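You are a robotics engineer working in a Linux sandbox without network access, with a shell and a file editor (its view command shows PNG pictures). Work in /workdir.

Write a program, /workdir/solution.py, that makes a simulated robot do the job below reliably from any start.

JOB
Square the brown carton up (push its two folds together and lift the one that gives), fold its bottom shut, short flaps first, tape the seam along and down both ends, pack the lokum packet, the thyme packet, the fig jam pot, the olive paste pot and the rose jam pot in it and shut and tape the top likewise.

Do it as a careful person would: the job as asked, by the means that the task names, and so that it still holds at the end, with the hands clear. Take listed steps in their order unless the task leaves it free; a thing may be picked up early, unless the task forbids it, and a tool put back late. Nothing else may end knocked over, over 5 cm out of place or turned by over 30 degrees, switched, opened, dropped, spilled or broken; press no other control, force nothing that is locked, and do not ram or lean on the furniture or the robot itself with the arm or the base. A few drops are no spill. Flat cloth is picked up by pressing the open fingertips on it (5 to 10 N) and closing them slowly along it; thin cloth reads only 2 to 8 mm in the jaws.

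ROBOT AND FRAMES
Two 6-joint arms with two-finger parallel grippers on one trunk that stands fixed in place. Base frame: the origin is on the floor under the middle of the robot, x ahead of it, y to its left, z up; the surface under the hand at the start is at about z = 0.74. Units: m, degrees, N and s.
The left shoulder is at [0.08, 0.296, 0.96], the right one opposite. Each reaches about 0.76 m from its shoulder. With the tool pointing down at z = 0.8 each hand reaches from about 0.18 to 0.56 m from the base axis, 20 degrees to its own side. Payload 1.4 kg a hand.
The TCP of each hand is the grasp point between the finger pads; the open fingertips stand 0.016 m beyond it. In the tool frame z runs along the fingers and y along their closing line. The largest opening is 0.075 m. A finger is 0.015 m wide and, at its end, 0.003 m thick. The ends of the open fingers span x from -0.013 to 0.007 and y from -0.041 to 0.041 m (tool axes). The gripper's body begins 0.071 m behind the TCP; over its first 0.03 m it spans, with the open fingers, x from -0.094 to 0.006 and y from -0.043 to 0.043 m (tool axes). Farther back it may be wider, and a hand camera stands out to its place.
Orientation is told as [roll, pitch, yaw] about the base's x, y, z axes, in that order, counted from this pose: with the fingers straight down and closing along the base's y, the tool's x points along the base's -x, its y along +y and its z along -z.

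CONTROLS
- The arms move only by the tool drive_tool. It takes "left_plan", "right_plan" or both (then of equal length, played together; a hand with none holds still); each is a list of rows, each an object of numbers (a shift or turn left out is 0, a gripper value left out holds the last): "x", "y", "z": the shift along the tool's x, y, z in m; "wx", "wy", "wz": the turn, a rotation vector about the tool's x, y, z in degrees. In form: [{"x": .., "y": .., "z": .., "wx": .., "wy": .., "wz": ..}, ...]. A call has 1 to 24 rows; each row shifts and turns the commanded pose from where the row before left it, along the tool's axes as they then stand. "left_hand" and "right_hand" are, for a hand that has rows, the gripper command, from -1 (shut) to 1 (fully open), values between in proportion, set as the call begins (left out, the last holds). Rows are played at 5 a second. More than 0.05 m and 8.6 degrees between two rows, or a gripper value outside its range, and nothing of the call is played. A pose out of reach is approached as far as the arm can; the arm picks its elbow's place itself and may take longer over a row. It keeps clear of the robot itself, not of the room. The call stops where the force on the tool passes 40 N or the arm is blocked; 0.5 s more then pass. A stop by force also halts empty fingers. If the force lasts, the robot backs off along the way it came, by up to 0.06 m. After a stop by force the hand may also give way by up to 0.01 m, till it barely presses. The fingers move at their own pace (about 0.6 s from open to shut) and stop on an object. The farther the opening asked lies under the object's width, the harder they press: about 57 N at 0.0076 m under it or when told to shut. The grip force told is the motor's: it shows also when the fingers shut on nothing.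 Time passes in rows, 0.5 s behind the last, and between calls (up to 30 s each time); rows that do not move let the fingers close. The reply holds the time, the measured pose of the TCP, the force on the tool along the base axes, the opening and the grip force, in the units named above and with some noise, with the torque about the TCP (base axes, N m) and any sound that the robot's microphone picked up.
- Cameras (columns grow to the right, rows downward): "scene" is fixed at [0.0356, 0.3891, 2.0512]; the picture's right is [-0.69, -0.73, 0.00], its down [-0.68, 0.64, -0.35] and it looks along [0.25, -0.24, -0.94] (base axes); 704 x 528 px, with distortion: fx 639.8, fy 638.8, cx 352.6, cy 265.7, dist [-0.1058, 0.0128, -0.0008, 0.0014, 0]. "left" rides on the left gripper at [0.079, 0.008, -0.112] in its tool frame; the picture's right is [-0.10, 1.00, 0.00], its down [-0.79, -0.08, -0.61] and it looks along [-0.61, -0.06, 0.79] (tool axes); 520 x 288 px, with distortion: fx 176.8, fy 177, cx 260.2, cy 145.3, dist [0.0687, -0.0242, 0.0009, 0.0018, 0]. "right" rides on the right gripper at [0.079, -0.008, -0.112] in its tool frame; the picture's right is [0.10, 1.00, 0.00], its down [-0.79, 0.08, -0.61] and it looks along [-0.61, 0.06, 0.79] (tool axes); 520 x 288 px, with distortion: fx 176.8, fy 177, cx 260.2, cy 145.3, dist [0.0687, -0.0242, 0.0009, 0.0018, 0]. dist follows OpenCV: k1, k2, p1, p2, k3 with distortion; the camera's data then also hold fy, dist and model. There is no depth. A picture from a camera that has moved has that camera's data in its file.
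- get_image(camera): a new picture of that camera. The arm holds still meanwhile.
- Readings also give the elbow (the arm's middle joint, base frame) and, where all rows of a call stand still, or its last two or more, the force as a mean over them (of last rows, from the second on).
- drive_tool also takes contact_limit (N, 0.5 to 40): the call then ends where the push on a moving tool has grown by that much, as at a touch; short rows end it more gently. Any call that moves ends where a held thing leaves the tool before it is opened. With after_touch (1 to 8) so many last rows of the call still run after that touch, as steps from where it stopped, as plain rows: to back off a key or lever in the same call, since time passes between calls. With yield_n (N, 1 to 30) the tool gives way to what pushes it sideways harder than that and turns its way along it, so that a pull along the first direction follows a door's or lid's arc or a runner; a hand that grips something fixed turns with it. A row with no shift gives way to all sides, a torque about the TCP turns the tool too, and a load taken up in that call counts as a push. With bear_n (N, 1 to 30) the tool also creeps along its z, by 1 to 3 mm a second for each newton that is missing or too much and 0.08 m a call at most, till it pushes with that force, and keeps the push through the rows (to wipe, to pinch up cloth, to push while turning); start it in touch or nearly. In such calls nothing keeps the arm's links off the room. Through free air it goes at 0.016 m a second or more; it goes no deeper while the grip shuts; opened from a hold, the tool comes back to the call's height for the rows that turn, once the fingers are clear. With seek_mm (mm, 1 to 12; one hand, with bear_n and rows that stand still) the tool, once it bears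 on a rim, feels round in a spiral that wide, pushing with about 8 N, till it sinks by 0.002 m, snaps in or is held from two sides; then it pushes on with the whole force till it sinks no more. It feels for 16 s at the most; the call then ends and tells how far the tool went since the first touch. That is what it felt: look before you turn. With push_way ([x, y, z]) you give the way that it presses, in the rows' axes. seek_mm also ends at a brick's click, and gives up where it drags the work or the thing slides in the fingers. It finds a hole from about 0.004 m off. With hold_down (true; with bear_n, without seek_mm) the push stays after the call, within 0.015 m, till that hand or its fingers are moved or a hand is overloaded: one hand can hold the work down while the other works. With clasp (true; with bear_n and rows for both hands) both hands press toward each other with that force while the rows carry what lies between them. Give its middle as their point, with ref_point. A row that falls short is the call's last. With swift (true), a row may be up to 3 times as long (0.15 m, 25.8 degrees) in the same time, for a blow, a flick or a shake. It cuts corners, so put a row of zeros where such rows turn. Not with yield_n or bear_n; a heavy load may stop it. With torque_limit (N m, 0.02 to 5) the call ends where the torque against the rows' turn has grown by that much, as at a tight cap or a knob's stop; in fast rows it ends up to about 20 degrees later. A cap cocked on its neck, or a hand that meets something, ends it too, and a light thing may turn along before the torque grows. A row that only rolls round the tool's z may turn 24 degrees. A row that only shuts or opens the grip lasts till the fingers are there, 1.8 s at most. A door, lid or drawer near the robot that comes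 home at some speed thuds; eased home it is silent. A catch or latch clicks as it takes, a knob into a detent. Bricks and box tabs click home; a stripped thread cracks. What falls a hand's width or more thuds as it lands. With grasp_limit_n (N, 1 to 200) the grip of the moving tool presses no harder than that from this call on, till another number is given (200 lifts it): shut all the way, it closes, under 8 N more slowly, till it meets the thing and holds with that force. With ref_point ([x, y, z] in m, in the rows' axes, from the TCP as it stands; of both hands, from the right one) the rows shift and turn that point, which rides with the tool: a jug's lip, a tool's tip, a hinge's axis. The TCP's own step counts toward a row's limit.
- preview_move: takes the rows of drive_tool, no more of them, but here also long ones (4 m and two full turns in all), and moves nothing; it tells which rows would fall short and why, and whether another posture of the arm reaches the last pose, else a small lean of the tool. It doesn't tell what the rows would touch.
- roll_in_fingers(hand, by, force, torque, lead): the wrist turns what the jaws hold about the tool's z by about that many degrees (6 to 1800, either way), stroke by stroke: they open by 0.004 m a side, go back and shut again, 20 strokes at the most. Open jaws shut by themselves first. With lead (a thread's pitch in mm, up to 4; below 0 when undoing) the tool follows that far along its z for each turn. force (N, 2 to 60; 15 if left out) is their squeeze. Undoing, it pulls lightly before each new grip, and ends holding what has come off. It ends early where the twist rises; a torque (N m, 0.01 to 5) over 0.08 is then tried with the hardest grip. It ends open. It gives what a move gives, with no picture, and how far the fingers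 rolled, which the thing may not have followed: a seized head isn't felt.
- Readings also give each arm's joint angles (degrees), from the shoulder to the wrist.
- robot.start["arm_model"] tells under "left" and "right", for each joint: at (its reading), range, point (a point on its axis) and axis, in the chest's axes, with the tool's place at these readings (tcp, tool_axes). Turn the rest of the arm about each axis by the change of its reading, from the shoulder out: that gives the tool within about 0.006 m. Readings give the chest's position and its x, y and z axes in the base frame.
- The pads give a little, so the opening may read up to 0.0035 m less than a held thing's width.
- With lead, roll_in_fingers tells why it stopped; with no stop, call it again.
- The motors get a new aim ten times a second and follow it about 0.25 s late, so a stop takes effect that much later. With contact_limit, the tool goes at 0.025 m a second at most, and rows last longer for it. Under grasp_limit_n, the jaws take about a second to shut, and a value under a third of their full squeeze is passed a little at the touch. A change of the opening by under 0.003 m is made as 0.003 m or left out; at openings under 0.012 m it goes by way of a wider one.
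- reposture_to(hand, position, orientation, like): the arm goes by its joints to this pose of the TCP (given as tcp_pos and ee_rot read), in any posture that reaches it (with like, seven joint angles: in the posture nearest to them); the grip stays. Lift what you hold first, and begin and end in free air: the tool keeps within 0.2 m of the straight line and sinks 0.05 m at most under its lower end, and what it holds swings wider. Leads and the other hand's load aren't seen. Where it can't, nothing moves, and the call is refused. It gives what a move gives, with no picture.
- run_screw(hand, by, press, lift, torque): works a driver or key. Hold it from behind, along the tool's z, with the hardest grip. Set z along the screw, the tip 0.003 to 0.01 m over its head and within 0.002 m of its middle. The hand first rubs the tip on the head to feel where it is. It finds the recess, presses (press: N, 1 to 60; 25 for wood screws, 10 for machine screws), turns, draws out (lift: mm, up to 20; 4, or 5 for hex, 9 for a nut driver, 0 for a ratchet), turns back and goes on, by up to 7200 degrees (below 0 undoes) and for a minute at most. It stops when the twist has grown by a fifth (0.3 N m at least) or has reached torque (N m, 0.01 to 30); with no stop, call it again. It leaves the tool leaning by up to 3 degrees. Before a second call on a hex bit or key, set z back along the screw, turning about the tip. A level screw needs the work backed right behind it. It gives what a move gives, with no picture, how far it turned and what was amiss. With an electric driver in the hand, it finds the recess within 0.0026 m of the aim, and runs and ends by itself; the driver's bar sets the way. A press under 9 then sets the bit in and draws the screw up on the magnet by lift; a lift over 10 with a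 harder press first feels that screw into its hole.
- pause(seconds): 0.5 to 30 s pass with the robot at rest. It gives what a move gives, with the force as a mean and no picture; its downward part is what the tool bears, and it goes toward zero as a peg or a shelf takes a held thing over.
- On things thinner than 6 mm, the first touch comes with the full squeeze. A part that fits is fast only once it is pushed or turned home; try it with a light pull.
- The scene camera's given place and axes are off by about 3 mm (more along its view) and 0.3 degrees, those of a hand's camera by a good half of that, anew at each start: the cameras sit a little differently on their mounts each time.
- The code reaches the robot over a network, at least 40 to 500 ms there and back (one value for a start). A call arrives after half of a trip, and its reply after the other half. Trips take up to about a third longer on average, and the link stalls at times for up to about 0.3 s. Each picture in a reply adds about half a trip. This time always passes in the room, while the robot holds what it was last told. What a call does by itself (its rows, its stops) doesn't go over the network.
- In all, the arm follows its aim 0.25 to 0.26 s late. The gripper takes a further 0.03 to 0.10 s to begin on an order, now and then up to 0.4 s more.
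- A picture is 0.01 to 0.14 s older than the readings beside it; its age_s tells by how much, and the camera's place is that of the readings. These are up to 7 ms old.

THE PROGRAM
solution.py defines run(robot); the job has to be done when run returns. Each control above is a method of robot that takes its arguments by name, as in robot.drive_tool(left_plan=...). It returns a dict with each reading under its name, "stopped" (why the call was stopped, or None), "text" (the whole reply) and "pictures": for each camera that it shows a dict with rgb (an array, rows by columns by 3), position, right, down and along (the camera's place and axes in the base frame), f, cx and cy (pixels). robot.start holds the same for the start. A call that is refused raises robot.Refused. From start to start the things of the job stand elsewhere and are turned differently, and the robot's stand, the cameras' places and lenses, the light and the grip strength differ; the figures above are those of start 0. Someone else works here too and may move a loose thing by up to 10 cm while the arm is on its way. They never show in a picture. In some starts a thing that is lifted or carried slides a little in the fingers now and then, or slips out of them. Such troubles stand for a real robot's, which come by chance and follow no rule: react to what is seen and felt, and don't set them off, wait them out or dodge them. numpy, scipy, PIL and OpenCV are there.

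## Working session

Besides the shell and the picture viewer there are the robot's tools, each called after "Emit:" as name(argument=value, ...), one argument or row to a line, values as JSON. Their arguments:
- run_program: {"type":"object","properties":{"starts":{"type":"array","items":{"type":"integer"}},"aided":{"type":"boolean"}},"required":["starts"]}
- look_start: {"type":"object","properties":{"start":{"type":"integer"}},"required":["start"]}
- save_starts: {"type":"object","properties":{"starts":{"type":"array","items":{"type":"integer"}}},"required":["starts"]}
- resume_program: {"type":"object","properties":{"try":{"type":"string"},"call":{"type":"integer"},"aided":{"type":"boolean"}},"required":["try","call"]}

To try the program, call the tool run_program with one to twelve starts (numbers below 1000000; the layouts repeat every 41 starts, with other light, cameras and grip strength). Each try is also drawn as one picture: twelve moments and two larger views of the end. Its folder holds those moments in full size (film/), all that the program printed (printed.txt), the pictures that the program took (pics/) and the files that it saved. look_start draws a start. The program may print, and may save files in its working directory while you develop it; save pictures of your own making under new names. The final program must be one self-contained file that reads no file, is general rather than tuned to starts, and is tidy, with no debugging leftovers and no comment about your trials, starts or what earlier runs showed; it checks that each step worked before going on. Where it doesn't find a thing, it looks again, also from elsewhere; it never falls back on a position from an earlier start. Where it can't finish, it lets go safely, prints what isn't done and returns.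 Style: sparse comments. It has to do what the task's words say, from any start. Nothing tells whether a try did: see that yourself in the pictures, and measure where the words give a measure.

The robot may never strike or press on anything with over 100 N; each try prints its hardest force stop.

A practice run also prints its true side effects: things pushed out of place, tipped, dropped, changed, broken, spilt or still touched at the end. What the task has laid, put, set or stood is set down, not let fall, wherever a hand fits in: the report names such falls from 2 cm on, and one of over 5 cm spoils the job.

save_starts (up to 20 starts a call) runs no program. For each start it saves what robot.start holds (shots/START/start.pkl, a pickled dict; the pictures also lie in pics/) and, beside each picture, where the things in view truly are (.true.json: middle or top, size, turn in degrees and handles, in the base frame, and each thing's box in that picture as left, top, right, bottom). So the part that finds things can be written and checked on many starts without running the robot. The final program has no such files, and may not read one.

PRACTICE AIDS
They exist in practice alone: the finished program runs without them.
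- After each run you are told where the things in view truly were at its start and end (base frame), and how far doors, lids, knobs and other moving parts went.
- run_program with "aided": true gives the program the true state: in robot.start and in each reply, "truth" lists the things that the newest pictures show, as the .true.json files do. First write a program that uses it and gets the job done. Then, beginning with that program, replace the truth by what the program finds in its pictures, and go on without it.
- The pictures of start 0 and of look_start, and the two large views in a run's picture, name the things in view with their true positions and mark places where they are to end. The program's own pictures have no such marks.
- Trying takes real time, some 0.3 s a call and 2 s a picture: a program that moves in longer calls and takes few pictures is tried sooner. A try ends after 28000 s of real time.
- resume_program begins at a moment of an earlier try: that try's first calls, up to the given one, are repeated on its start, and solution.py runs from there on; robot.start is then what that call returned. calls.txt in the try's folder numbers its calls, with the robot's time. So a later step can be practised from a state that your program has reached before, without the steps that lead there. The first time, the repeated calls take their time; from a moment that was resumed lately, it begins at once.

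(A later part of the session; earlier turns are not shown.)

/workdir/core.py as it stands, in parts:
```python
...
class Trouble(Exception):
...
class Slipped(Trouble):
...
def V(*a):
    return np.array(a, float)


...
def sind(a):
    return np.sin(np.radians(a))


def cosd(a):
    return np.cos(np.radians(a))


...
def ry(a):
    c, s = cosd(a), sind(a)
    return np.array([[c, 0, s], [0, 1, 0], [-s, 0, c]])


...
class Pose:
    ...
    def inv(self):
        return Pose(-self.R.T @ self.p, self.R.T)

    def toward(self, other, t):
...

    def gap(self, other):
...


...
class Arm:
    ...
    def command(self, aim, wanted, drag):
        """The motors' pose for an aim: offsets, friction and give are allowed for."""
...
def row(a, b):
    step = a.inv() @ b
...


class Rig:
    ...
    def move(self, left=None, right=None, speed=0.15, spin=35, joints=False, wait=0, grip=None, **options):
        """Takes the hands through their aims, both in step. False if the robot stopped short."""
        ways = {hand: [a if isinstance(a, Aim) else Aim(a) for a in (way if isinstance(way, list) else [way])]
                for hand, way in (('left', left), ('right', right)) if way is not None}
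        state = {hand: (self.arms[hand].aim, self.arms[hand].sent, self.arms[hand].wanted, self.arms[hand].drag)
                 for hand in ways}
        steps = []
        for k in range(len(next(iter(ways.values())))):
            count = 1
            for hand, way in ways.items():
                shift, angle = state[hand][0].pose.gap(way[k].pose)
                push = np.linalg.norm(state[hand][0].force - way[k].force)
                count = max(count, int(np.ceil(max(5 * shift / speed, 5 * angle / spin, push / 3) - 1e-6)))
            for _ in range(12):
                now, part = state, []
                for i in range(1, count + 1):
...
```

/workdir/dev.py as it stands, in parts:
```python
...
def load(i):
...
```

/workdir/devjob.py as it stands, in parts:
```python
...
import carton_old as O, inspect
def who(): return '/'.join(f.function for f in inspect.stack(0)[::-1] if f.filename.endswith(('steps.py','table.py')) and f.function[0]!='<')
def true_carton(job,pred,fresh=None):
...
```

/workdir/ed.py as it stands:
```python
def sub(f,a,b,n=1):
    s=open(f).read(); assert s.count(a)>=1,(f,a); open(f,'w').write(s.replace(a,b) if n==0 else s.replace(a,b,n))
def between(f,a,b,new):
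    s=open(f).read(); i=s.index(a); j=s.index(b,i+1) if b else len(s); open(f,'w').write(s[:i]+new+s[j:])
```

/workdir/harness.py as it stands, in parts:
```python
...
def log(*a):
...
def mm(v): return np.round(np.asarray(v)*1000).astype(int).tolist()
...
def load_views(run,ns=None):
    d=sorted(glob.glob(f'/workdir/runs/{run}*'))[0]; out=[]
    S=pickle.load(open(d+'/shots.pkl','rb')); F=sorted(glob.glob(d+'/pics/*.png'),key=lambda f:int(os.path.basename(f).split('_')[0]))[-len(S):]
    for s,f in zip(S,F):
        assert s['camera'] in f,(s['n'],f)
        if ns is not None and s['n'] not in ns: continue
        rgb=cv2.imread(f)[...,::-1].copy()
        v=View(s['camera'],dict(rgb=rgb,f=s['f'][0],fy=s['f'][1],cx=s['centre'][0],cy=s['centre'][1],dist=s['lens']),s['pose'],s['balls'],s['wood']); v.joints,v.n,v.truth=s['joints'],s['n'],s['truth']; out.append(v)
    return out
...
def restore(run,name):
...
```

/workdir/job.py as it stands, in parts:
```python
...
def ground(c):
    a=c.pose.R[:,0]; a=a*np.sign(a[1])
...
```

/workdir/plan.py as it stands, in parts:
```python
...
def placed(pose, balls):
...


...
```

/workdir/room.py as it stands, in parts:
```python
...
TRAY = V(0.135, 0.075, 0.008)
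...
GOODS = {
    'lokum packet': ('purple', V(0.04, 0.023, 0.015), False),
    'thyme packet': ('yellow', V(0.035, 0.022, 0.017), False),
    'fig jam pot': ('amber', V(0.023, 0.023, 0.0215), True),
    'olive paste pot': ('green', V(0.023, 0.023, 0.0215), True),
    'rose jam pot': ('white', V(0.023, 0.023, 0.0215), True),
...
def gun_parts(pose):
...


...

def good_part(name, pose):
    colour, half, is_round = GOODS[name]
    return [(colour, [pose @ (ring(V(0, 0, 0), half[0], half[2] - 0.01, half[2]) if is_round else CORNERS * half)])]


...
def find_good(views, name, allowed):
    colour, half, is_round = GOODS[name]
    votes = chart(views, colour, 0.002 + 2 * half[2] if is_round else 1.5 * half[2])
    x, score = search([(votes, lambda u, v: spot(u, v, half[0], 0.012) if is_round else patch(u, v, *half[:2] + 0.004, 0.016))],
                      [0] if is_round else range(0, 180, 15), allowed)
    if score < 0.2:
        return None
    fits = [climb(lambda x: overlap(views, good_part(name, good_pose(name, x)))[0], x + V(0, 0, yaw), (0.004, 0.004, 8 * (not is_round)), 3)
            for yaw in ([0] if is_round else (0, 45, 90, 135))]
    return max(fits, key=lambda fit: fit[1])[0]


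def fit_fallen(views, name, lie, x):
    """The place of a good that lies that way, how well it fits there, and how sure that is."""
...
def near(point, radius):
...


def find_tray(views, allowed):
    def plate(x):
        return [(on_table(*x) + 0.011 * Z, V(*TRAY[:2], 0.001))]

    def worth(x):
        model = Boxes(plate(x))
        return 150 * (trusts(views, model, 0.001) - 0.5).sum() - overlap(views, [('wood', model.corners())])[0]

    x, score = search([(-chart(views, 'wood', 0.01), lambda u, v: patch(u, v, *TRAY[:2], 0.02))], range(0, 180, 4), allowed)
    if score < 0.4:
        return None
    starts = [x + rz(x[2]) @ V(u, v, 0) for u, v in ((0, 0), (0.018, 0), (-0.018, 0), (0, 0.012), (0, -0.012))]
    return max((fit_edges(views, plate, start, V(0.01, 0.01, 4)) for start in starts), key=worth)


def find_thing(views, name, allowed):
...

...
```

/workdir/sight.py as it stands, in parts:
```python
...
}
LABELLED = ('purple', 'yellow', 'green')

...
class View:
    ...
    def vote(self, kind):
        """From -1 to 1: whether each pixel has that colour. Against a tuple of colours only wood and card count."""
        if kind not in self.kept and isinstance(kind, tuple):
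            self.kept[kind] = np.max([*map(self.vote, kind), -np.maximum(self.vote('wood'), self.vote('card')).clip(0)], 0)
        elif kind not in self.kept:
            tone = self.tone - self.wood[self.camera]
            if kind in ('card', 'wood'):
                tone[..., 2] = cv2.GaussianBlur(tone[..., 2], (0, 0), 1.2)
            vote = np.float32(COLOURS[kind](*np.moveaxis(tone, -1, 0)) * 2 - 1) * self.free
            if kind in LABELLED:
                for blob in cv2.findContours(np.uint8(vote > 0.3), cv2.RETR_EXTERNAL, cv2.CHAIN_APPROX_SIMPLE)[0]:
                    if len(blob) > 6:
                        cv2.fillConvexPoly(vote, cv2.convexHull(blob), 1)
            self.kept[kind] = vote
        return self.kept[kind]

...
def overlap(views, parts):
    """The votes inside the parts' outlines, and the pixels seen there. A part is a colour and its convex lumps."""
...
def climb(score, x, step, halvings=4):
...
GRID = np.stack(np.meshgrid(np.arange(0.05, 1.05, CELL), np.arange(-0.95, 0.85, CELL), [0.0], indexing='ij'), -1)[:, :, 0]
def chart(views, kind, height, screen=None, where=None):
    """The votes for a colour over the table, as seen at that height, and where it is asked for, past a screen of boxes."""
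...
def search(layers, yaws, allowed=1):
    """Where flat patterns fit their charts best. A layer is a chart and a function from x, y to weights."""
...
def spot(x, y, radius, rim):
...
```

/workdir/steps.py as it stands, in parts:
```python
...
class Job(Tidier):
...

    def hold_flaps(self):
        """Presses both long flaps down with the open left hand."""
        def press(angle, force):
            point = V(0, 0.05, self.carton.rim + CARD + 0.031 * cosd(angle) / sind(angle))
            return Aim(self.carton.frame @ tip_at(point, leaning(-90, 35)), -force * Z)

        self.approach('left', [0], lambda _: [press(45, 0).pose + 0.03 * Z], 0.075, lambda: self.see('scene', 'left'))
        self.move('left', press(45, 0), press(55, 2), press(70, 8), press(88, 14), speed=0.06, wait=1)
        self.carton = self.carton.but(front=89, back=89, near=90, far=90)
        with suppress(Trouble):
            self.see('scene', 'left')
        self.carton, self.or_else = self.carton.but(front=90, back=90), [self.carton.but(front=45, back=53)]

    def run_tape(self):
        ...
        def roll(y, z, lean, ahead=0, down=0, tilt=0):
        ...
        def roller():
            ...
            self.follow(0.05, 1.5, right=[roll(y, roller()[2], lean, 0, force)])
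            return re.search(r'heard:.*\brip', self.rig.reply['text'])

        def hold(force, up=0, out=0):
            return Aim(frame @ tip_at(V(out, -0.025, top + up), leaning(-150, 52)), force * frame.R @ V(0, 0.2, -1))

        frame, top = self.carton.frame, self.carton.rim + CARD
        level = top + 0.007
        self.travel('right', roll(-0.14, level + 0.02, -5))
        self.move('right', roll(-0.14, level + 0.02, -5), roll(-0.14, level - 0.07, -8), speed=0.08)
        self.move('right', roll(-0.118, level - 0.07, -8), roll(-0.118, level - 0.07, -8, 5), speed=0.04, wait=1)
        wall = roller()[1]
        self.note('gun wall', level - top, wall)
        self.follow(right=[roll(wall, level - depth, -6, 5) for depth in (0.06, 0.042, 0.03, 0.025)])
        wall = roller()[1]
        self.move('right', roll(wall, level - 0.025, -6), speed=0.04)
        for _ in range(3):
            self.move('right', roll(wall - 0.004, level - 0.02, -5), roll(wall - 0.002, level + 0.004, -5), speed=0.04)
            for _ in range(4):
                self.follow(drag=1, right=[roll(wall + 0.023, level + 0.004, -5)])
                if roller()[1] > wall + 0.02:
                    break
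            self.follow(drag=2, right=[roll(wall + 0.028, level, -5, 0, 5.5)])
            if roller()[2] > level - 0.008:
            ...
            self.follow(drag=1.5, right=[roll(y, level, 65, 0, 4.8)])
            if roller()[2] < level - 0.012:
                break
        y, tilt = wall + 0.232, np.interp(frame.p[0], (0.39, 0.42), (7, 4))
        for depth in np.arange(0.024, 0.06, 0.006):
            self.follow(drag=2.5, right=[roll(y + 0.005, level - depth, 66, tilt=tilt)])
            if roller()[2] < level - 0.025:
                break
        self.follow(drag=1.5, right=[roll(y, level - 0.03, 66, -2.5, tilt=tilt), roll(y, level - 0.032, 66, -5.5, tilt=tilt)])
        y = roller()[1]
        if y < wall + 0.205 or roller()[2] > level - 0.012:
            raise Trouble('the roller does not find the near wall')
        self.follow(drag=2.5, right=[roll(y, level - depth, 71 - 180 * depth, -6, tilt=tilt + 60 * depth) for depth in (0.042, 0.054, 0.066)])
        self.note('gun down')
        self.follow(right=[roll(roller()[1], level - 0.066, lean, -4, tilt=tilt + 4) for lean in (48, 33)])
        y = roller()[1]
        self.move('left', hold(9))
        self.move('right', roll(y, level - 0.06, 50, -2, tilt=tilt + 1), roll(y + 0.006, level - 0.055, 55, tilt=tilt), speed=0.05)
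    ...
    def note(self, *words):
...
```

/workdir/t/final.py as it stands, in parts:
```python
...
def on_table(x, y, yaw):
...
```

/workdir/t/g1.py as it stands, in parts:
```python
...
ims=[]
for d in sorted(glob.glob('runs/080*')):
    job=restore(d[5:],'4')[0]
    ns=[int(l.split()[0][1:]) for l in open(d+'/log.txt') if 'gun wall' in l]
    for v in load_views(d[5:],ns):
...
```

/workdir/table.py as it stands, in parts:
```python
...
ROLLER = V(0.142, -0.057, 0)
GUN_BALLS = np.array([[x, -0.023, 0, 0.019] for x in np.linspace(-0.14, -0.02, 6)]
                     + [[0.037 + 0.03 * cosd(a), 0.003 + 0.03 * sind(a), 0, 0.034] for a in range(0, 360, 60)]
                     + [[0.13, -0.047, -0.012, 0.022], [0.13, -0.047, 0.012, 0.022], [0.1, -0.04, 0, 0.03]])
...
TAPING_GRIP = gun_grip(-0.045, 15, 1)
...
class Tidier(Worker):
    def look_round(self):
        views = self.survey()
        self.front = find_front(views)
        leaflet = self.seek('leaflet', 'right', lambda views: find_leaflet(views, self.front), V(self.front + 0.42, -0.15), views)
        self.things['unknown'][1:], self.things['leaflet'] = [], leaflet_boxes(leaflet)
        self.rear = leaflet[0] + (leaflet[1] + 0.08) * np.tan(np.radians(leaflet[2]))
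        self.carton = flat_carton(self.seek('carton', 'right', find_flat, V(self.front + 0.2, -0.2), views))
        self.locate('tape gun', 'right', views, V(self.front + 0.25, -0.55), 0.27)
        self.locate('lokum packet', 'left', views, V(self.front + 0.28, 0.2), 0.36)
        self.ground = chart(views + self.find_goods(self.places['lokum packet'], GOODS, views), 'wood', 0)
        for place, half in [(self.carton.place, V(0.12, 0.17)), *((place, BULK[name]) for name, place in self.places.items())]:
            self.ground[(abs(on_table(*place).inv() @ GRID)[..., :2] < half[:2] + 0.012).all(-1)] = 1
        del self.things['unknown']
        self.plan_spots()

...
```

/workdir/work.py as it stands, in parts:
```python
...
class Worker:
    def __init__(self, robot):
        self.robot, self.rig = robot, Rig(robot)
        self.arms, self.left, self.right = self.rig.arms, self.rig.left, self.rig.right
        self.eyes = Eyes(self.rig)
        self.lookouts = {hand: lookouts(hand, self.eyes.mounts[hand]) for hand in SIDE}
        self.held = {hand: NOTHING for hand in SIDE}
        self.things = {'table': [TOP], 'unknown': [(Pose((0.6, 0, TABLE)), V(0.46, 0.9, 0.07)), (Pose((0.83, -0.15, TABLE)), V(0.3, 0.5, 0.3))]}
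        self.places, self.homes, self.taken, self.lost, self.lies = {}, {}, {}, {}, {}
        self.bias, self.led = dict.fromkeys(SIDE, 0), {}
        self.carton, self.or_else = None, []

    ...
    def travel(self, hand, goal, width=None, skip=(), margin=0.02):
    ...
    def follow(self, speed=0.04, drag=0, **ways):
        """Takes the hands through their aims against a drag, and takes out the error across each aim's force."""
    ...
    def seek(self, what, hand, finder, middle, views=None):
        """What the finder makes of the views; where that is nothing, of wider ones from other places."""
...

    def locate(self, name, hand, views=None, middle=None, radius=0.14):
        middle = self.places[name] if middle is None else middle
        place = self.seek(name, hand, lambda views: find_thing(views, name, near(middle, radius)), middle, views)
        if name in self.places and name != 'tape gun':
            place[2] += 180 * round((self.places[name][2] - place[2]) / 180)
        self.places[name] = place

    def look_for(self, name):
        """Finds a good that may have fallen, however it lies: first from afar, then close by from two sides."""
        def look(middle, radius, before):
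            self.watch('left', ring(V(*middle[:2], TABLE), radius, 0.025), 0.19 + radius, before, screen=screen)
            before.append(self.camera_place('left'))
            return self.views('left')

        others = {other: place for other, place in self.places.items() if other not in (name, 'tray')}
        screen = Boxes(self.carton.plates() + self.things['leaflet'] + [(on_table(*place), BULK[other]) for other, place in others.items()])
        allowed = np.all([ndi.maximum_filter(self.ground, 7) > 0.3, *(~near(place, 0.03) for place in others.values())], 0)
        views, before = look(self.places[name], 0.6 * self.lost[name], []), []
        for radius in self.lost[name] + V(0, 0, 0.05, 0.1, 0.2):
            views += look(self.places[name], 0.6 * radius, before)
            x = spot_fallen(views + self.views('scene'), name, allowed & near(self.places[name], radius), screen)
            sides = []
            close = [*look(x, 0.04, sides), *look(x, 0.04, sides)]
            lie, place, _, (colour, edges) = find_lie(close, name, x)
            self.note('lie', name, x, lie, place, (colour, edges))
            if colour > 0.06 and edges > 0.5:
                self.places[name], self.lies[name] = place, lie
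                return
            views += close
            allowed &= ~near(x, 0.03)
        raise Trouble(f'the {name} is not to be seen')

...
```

```bash
cd /workdir && cat runs/077*/log.txt runs/080*/log.txt | grep 'gun wall' | awk '{printf "%s ",$6}'; echo; cat > t/e1.py <<'E'
import sys; sys.path.insert(0,'/workdir')
from ed import *
sub('core.py',"""        steps = []
        for k in range(len(next""","""        firsts = {hand: self.arms[hand].command(aim, *rest)[0] for hand, (aim, _, *rest) in state.items()}
        steps, count = [], int(max(max(state[hand][1].gap(first) / V(0.015, 3)) for hand, first in firsts.items()))
        for todo in range(count, 0, -1):
            new = {hand: (aim, sent.toward(firsts[hand], 1 / todo), *rest) for hand, (aim, sent, *rest) in state.items()}
            steps.append(({hand: row(state[hand][1], new[hand][1]) for hand in ways}, new))
            state = new
        for k in range(len(next""")
sub('steps.py',"""        self.follow(drag=1.5, right=[roll(y, level - 0.03, 66, -2.5, tilt=tilt), roll(y, level - 0.032, 66, -5.5, tilt=tilt)])
""","""        for depth in (0.03, 0.036, 0.042, 0.048):
            self.follow(drag=1.5, right=[roll(y, level - depth, 66, -2.5, tilt=tilt)])
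            if roller()[2] < level - 0.027:
                break
        self.follow(drag=1.5, right=[roll(y, level - depth - 0.002, 66, -5.5, tilt=tilt)])
""")
sub('steps.py',"""        self.travel('right', roll(-0.14, level + 0.02, -5))
""","""        self.travel('right', roll(-0.14, level + 0.02, -5))
        self.check_hold()
""")
sub('steps.py',"""        self.note('gun wall', level - top, wall)
""","""        self.note('gun wall', level - top, wall)
        if abs(wall + 0.117) > 0.022:
            raise Trouble('the roller does not find the far wall')
""")
sub('steps.py',"""    def hold_flaps(self):""","""    def check_hold(self):
        \"\"\"The gun has to sit in the fingers as it was taken.\"\"\"
        tool = self.right.pose
        seat = tool.inv() @ find_held_gun(self.views('right'), tool @ TAPING_GRIP.inv())
        self.note('seat', *(TAPING_GRIP @ seat @ ROLLER - ROLLER))
        if np.linalg.norm(TAPING_GRIP @ seat @ ROLLER - ROLLER) > 0.02:
            self.held['right'] = placed(seat, GUN_BALLS)
            raise Slipped('the tape gun has slid in the fingers')

    def hold_flaps(self):""")
sub('room.py',"""def good_part(""","""def find_held_gun(views, pose):
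    \"\"\"The gun, which has this pose unless it has slid between the fingers.\"\"\"
    def slid(x):
        return pose @ Pose((x[0] - 0.045, 0, x[1] - 0.008), ry(x[2])) @ Pose((0.045, 0, 0.008))

    fits = [climb(lambda x: overlap(views, gun_parts(slid(x)))[0], V(0, 0, angle), (0.003, 0.003, 3), 2) for angle in (0, 20, 40, -20)]
    return slid(max(fits, key=lambda fit: fit[1])[0])


def good_part(""")
sub('sight.py',"""            if kind in LABELLED:
                for blob in cv2.findContours(np.uint8(vote > 0.3), cv2.RETR_EXTERNAL, cv2.CHAIN_APPROX_SIMPLE)[0]:
                    if len(blob) > 6:
                        cv2.fillConvexPoly(vote, cv2.convexHull(blob), 1)
""","""            if kind in LABELLED:
                for blob in cv2.findContours(np.uint8(vote > 0.3), cv2.RETR_EXTERNAL, cv2.CHAIN_APPROX_SIMPLE)[0]:
                    if len(blob) > 6:
                        cv2.fillPoly(vote, [blob if kind == 'amber' else cv2.convexHull(blob)], 1)
""")
sub('sight.py',"LABELLED = ('purple', 'yellow', 'green')","LABELLED = ('purple', 'yellow', 'green', 'amber')")
sub('work.py',"""        middle = self.places[name] if middle is None else middle
        place = self.seek(name, hand, lambda views: find_thing(views, name, near(middle, radius)), middle, views)
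""","""        middle = self.places[name] if middle is None else middle
        place = self.seek(name, hand, lambda views: find_thing(views, name, self.table_near(middle, radius)), middle, views)
""")
sub('work.py',"""    def locate(self,""","""    def table_near(self, point, radius):
        return near(point, radius) & (ndi.maximum_filter(self.ground, 7) > 0.3)

    def locate(self,""")
sub('work.py',"self.carton, self.or_else = None, []","self.carton, self.or_else, self.ground = None, [], np.ones(GRID.shape[:2])")
sub('work.py',"allowed = np.all([ndi.maximum_filter(self.ground, 7) > 0.3, *(~near(place, 0.03) for place in others.values())], 0)","allowed = np.all([~near(place, 0.03) for place in others.values()], 0)")
sub('work.py',"allowed & near(self.places[name], radius), screen","allowed & self.table_near(self.places[name], radius), screen")
E
python t/e1.py; cat > t/f5.py <<'E'
import sys; sys.path.insert(0,'/workdir')
from harness import *
names={n[:5]:n for n in GOODS}; E={}
for d in sorted(glob.glob('runs/080*')+glob.glob('runs/077*')):
    job=restore(d[5:],'0')[0]; S=pickle.load(open(d+'/shots.pkl','rb'))
    for l in open(d+'/log.txt'):
        m=re.match(r'#(\d+) loc (fig j) \((-?\d+) (-?\d+) ',l)
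        if not m: continue
        n=int(m[1]); true=V(int(m[3]),int(m[4]),0)/1000; name=names[m[2]]
        views=load_views(d[5:],[s['n'] for s in S if s['n']<=n][-2:])
        x=find_good(views,name,job.table_near(true,.14)); sc=search([(chart(views,'amber',.045),lambda u,v:spot(u,v,.023,.012))],[0],near(true,.03))[1]
        print(d[5:].replace('_start','.'),n,None if x is None else mm((x-true)[:2]),l.split('err')[1].strip()[:9],round(sc,2),end=' | ')
E
python t/f5.py
```

```text
-114.2 -115.7 -116.2 -117.9 -114.5 -115.6 -114.3 -115.4 -115.3 -114.5 -112.7 -112.8 -115.6 -115.5 -114.5 -116.5 -114.8 -41.9 -114.3 -115.2 -112.2 -112.9 -112.1 -113.6 -117.7 -114.7 -116.4 -115.0 -113.4 
077.11 60 [1, 4] (-1 4 0.0 0.61 | 077.11 545 [3, 5] (3 5 0.0) 0.52 | 077.12 61 [-1, 0] (-1 1 0.0 0.33 | 077.15 60 [-4, 3] (-5 3 0.0 0.31 | 077.15 560 [3, 3] (4 5 0.0) 0.39 | 077.21 63 [0, 4] (-1 5 0.0 0.3 | 077.21 533 [-3, 3] (-5 3 0.0 0.48 | 077.3 59 [-5, -2] (-6 -1 0. 0.39 | 077.3 578 [-7, 1] (-8 2 0.0 0.53 | 077.3 599 [-124, 2] (-121 -2  0.0 | 077.5 59 [1, 3] (1 4 0.0) 0.59 | 077.5 565 [1, 4] (0 4 0.0) 0.42 | 077.8 65 [-2, -3] (-1 -1 0. 0.62 | 077.8 652 [-3, -2] (-2 -2 0. 0.57 | 077.9 61 [10, 1] (10 3 0.0 0.34 | 077.9 601 [11, 1] (12 2 0.0 0.47 | 080.51 59 [-1, 3] (-1 3 0.0 0.35 | 080.51 666 [0, 2] (0 2 0.0) 0.32 | 080.51 703 [-44, -114] (2 5 0.0) 0.25 | 080.53 58 [2, 1] (2 1 0.0) 0.48 | 080.53 561 [3, 0] (3 0 0.0) 0.53 | 080.54 60 [3, 1] (4 1 0.0) 0.37 | 080.54 652 [8, -1] (8 -1 0.0 0.45 | 080.57 60 [-4, -1] (-4 -1 0. 0.48 | 080.57 631 [-2, -4] (-2 -4 0. 0.52 | 080.59 60 [-4, 0] (-4 -0 0. 0.23 | 080.59 560 [-4, 5] (-4 5 0.0 0.66 | 080.60 62 [6, 2] (6 2 0.0) 0.71 | 080.60 566 [9, 3] (9 3 0.0) 0.54 | 080.61 61 [7, -4] (7 -4 0.0 0.44 | 080.63 62 [125, 88] (6 0 0.0) 0.31 | 080.63 576 [18, 95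] (18 95 0. 0.39 | 080.63 602 [1, 2] (1 2 0.0) 0.45 | 
```

```bash
cd /workdir && cat > t/e1.py <<'E'
import sys; sys.path.insert(0,'/workdir')
from ed import *
sub('sight.py',"cv2.fillPoly(vote, [blob if kind == 'amber' else cv2.convexHull(blob)], 1)","cv2.fillConvexPoly(vote, cv2.convexHull(blob), 1)")
sub('sight.py',"LABELLED = ('purple', 'yellow', 'green', 'amber')","LABELLED = ('purple', 'yellow', 'green')")
sub('steps.py',"abs(wall + 0.117) > 0.022","abs(wall + 0.115) > 0.022")
E
python t/e1.py; cat > t/f5.py <<'E'
import sys; sys.path.insert(0,'/workdir')
from harness import *
names={n[:5]:n for n in GOODS}; R=[]
for d in sorted(glob.glob('runs/080*')+glob.glob('runs/077*')):
    job=restore(d[5:],'0')[0]; S=pickle.load(open(d+'/shots.pkl','rb'))
    for l in open(d+'/log.txt'):
        m=re.match(r'#(\d+) loc (fig j|rose |olive) \((-?\d+) (-?\d+) ',l)
        if not m or 'old' in l: continue
        n=int(m[1]); true=V(int(m[3]),int(m[4]),0)/1000; name=names[m[2]]
        views=load_views(d[5:],[s['n'] for s in S if s['n']<=n][-2:]); c=chart(views,GOODS[name][0],.045); out=[]
        for votes in (c,ndi.grey_closing(c,5)):
            L=[(votes,lambda u,v:spot(u,v,.023,.012))]
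            x,o=search(L,[0],job.table_near(true,.14)&~near(true,.04)); out+=[search(L,[0],near(true,.02))[1],o]
        a=fit_fallen(views,name,UPRIGHT,true)[2]; b=fit_fallen(views,name,UPRIGHT,x)[2]
        R.append((name[:3],d[5:].replace('_start','.'),n,np.round(out,2),np.round(a,2),np.round(b,2)))
for k in ('fig','ros','oli'):
    r=[x for x in R if x[0]==k]; M=np.array([x[3] for x in r]); print(k,len(r),'true',np.percentile(M[:,0],[0,10,50]),np.percentile(M[:,2],[0,10,50]),'edges',np.percentile([x[4][1] for x in r],[0,10,50]))
    for x in sorted(r,key=lambda x:x[3][2]-x[3][3])[:6]: print('  ',*x)
E
python t/f5.py
```

```text
fig 33 true [0.    0.284 0.4  ] [0.    0.324 0.62 ] edges [0.37  0.562 0.77 ]
   fig 077.3 599 [-0.    0.34 -0.    0.35] [-0.2   0.37] [0.2  0.46]
   fig 080.51 703 [0.24 0.22 0.27 0.31] [0.2  0.41] [-0.47  0.35]
   fig 080.63 62 [0.3  0.37 0.34 0.37] [-0.08  0.75] [0.44 0.43]
   fig 077.21 63 [0.28 0.25 0.32 0.25] [-0.06  0.77] [0.47 0.43]
   fig 080.59 60 [0.22 0.19 0.28 0.17] [-0.    0.74] [0.26 0.51]
   fig 080.63 576 [0.39 0.51 0.65 0.51] [0.18 0.82] [0.45 0.42]
ros 34 true [0.53  0.626 0.75 ] [0.51  0.595 0.775] edges [0.57  0.67  0.755]
   ros 077.9 621 [0.53 0.5  0.51 0.58] [0.79 0.75] [0.11 0.46]
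   ros 077.11 60 [0.85 0.59 0.8  0.61] [0.6  0.87] [0.33 0.44]
   ros 077.21 552 [0.62 0.28 0.51 0.32] [0.31 0.61] [0.27 0.33]
   ros 080.53 616 [0.57 0.27 0.58 0.27] [0.6  0.86] [-0.87  0.26]
   ros 077.8 669 [0.59 0.23 0.54 0.22] [0.65 0.7 ] [0.66 0.7 ]
   ros 080.53 579 [0.65 0.3  0.71 0.33] [0.58 0.76] [0.55 0.78]
oli 34 true [0.41  0.482 0.725] [0.44  0.498 0.71 ] edges [0.57  0.623 0.735]
   oli 077.8 690 [0.47 0.14 0.46 0.14] [0.51 0.58] [ 0. nan]
   oli 080.51 749 [0.51 0.24 0.56 0.23] [0.66 0.75] [0.   0.15]
   oli 080.59 812 [0.53 0.2  0.54 0.2 ] [0.66 0.83] [ 0. nan]
   oli 077.21 572 [0.57 0.21 0.58 0.21] [0.38 0.68] [0.   0.33]
   oli 080.59 815 [0.57 0.21 0.58 0.2 ] [0.66 0.83] [0.   0.15]
   oli 080.59 60 [0.42 0.06 0.44 0.05] [0.26 0.67] [0.26 0.66]/workdir/room.py:111: RuntimeWarning: Mean of empty slice.
  return x, votes + seen * (edges - 0.5).sum() / (len(edges) + 5), (votes / (seen + 50), edges.mean())
numpy/_core/_methods.py:144: RuntimeWarning: invalid value encountered in scalar divide
  ret = ret.dtype.type(ret / rcount)
```

```bash
cd /workdir && cat > t/e1.py <<'E'
import sys; sys.path.insert(0,'/workdir')
from ed import *
sub('room.py',"    votes = chart(views, colour, 0.002 + 2 * half[2] if is_round else 1.5 * half[2])\n","    votes = ndi.grey_closing(chart(views, colour, 0.002 + 2 * half[2] if is_round else 1.5 * half[2]), 5)\n")
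sub('room.py',"(votes / (seen + 50), edges.mean())","(votes / (seen + 50), edges.sum() / (len(edges) + 1))")
between('work.py',"    def locate(self,","        if name in self.places and name != 'tape gun':","""    def locate(self, name, hand, views=None, middle=None, radius=0.14):
        \"\"\"Finds a thing near its last place or near the middle given. A good is first looked for right there, or on the tray.\"\"\"
        def finder(views):
            return next((place for zone in zones if (place := find_thing(views, name, zone)) is not None), None)

        zones = []
        if name in GOODS and 'tray' in self.places:
            zones = [near(self.places[name], 0.035) if middle is None else covered(self.places['tray'], TRAY - 0.012)]
        middle = self.places[name] if middle is None else middle
        zones.append(self.table_near(middle, radius))
        place = self.seek(name, hand, finder, middle, views)
""")
sub('room.py',"""def find_tray(""","""def covered(place, half):
    return (abs(on_table(*place).inv() @ GRID)[..., :2] < half[:2]).all(-1)


def find_tray(""")
sub('table.py',"self.ground[(abs(on_table(*place).inv() @ GRID)[..., :2] < half[:2] + 0.012).all(-1)] = 1","self.ground[covered(place, half + 0.012)] = 1")
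E
python t/e1.py; cat > t/f6.py <<'E'
import sys; sys.path.insert(0,'/workdir')
from harness import *
names={n[:5]:n for n in GOODS}; R=[]
for d in sorted(glob.glob('runs/080*')+glob.glob('runs/077*')):
    job=restore(d[5:],'0')[0]; S=pickle.load(open(d+'/shots.pkl','rb')); tray=job.places['tray']; seen=set()
    for l in open(d+'/log.txt'):
        m=re.match(r'#(\d+) loc (fig j|rose |olive|lokum|thyme) \((-?\d+) (-?\d+) (\S+)\)',l)
        if not m or 'old' in l: continue
        n=int(m[1]); true=V(int(m[3]),int(m[4]),0)/1000; name=names[m[2]]
        if n<58 and 'lok' in name: continue
        views=load_views(d[5:],[s['n'] for s in S if s['n']<=n][-2:])
        x=find_good(views,name,covered(tray,TRAY-.012) if n<70 else near(true+V(.01,-.01,0),.035))
        # as if it had been moved: what is found at an empty place nearby
        ghost=[find_good(views,name,near(true+.1*V(cosd(a),sind(a),0),.035)&job.table_near(true,1)) for a in (0,90,180,270)] if n>70 else []
        ghost=[g for g in ghost if g is not None and np.hypot(*(g-true)[:2])>.02]
        R.append((name[:3],d[5:].replace('_start','.'),n,999 if x is None else round(1000*np.hypot(*(x-true)[:2])),len(ghost)))
print(len(R),np.percentile([r[3] for r in R],[50,90,97]),[r for r in R if r[3]>13 or r[4]])
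E
python t/f6.py
```

```text
177 [ 5.    9.4  14.72] [('fig', '077.11', 545, 6, 1), ('thy', '077.15', 491, 2, 1), ('lok', '077.15', 539, 2, 1), ('ros', '077.15', 581, 2, 1), ('lok', '077.21', 60, 30, 0), ('fig', '077.21', 533, 4, 2), ('thy', '077.3', 534, 5, 1), ('fig', '077.3', 599, 999, 1), ('thy', '077.5', 524, 3, 1), ('lok', '077.5', 545, 3, 1), ('lok', '077.8', 62, 999, 0), ('ros', '077.8', 669, 6, 1), ('lok', '077.9', 58, 999, 0), ('thy', '077.9', 491, 13, 3), ('thy', '077.9', 562, 11, 3), ('lok', '077.9', 582, 10, 2), ('fig', '077.9', 601, 11, 1), ('ros', '077.9', 621, 12, 1), ('ros', '080.51', 725, 0, 1), ('thy', '080.53', 515, 6, 1), ('lok', '080.53', 540, 6, 1), ('fig', '080.53', 561, 3, 1), ('ros', '080.53', 579, 9, 1), ('ros', '080.53', 616, 12, 1), ('thy', '080.54', 488, 8, 2), ('lok', '080.54', 512, 6, 1), ('lok', '080.54', 633, 8, 1), ('thy', '080.57', 516, 6, 1), ('lok', '080.57', 537, 5, 1), ('lok', '080.57', 606, 6, 1), ('ros', '080.57', 652, 4, 1), ('ros', '080.59', 60, 14, 0), ('thy', '080.59', 510, 5, 1), ('lok', '080.60', 59, 999, 0), ('thy', '080.60', 520, 7, 1), ('lok', '080.60', 543, 5, 1), ('ros', '080.60', 592, 8, 1), ('lok', '080.61', 58, 15, 0), ('thy', '080.63', 488, 4, 1), ('thy', '080.63', 525, 3, 1), ('lok', '080.63', 550, 4, 1), ('fig', '080.63', 576, 4, 2), ('fig', '080.63', 602, 2, 2), ('ros', '080.63', 628, 6, 2), ('ros', '080.63', 828, 6, 1)]
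```

```bash
cd /workdir; wc -l *.py | tail -30
```

```text
   140 base.py
    13 build.py
    59 carton.py
    31 carton_old.py
   405 core.py
    41 dev.py
   155 devjob.py
    77 dry.py
     4 ed.py
   133 eyes.py
    63 fitflat.py
    65 harness.py
   481 job.py
    26 kin.py
   121 lab.py
   100 plan.py
    17 pn.py
    20 pv.py
   235 room.py
   312 sight.py
     4 solution.py
   773 steps.py
     3 stub.py
    27 t.py
   292 table.py
    25 truecam.py
   312 work.py
  3934 total
```

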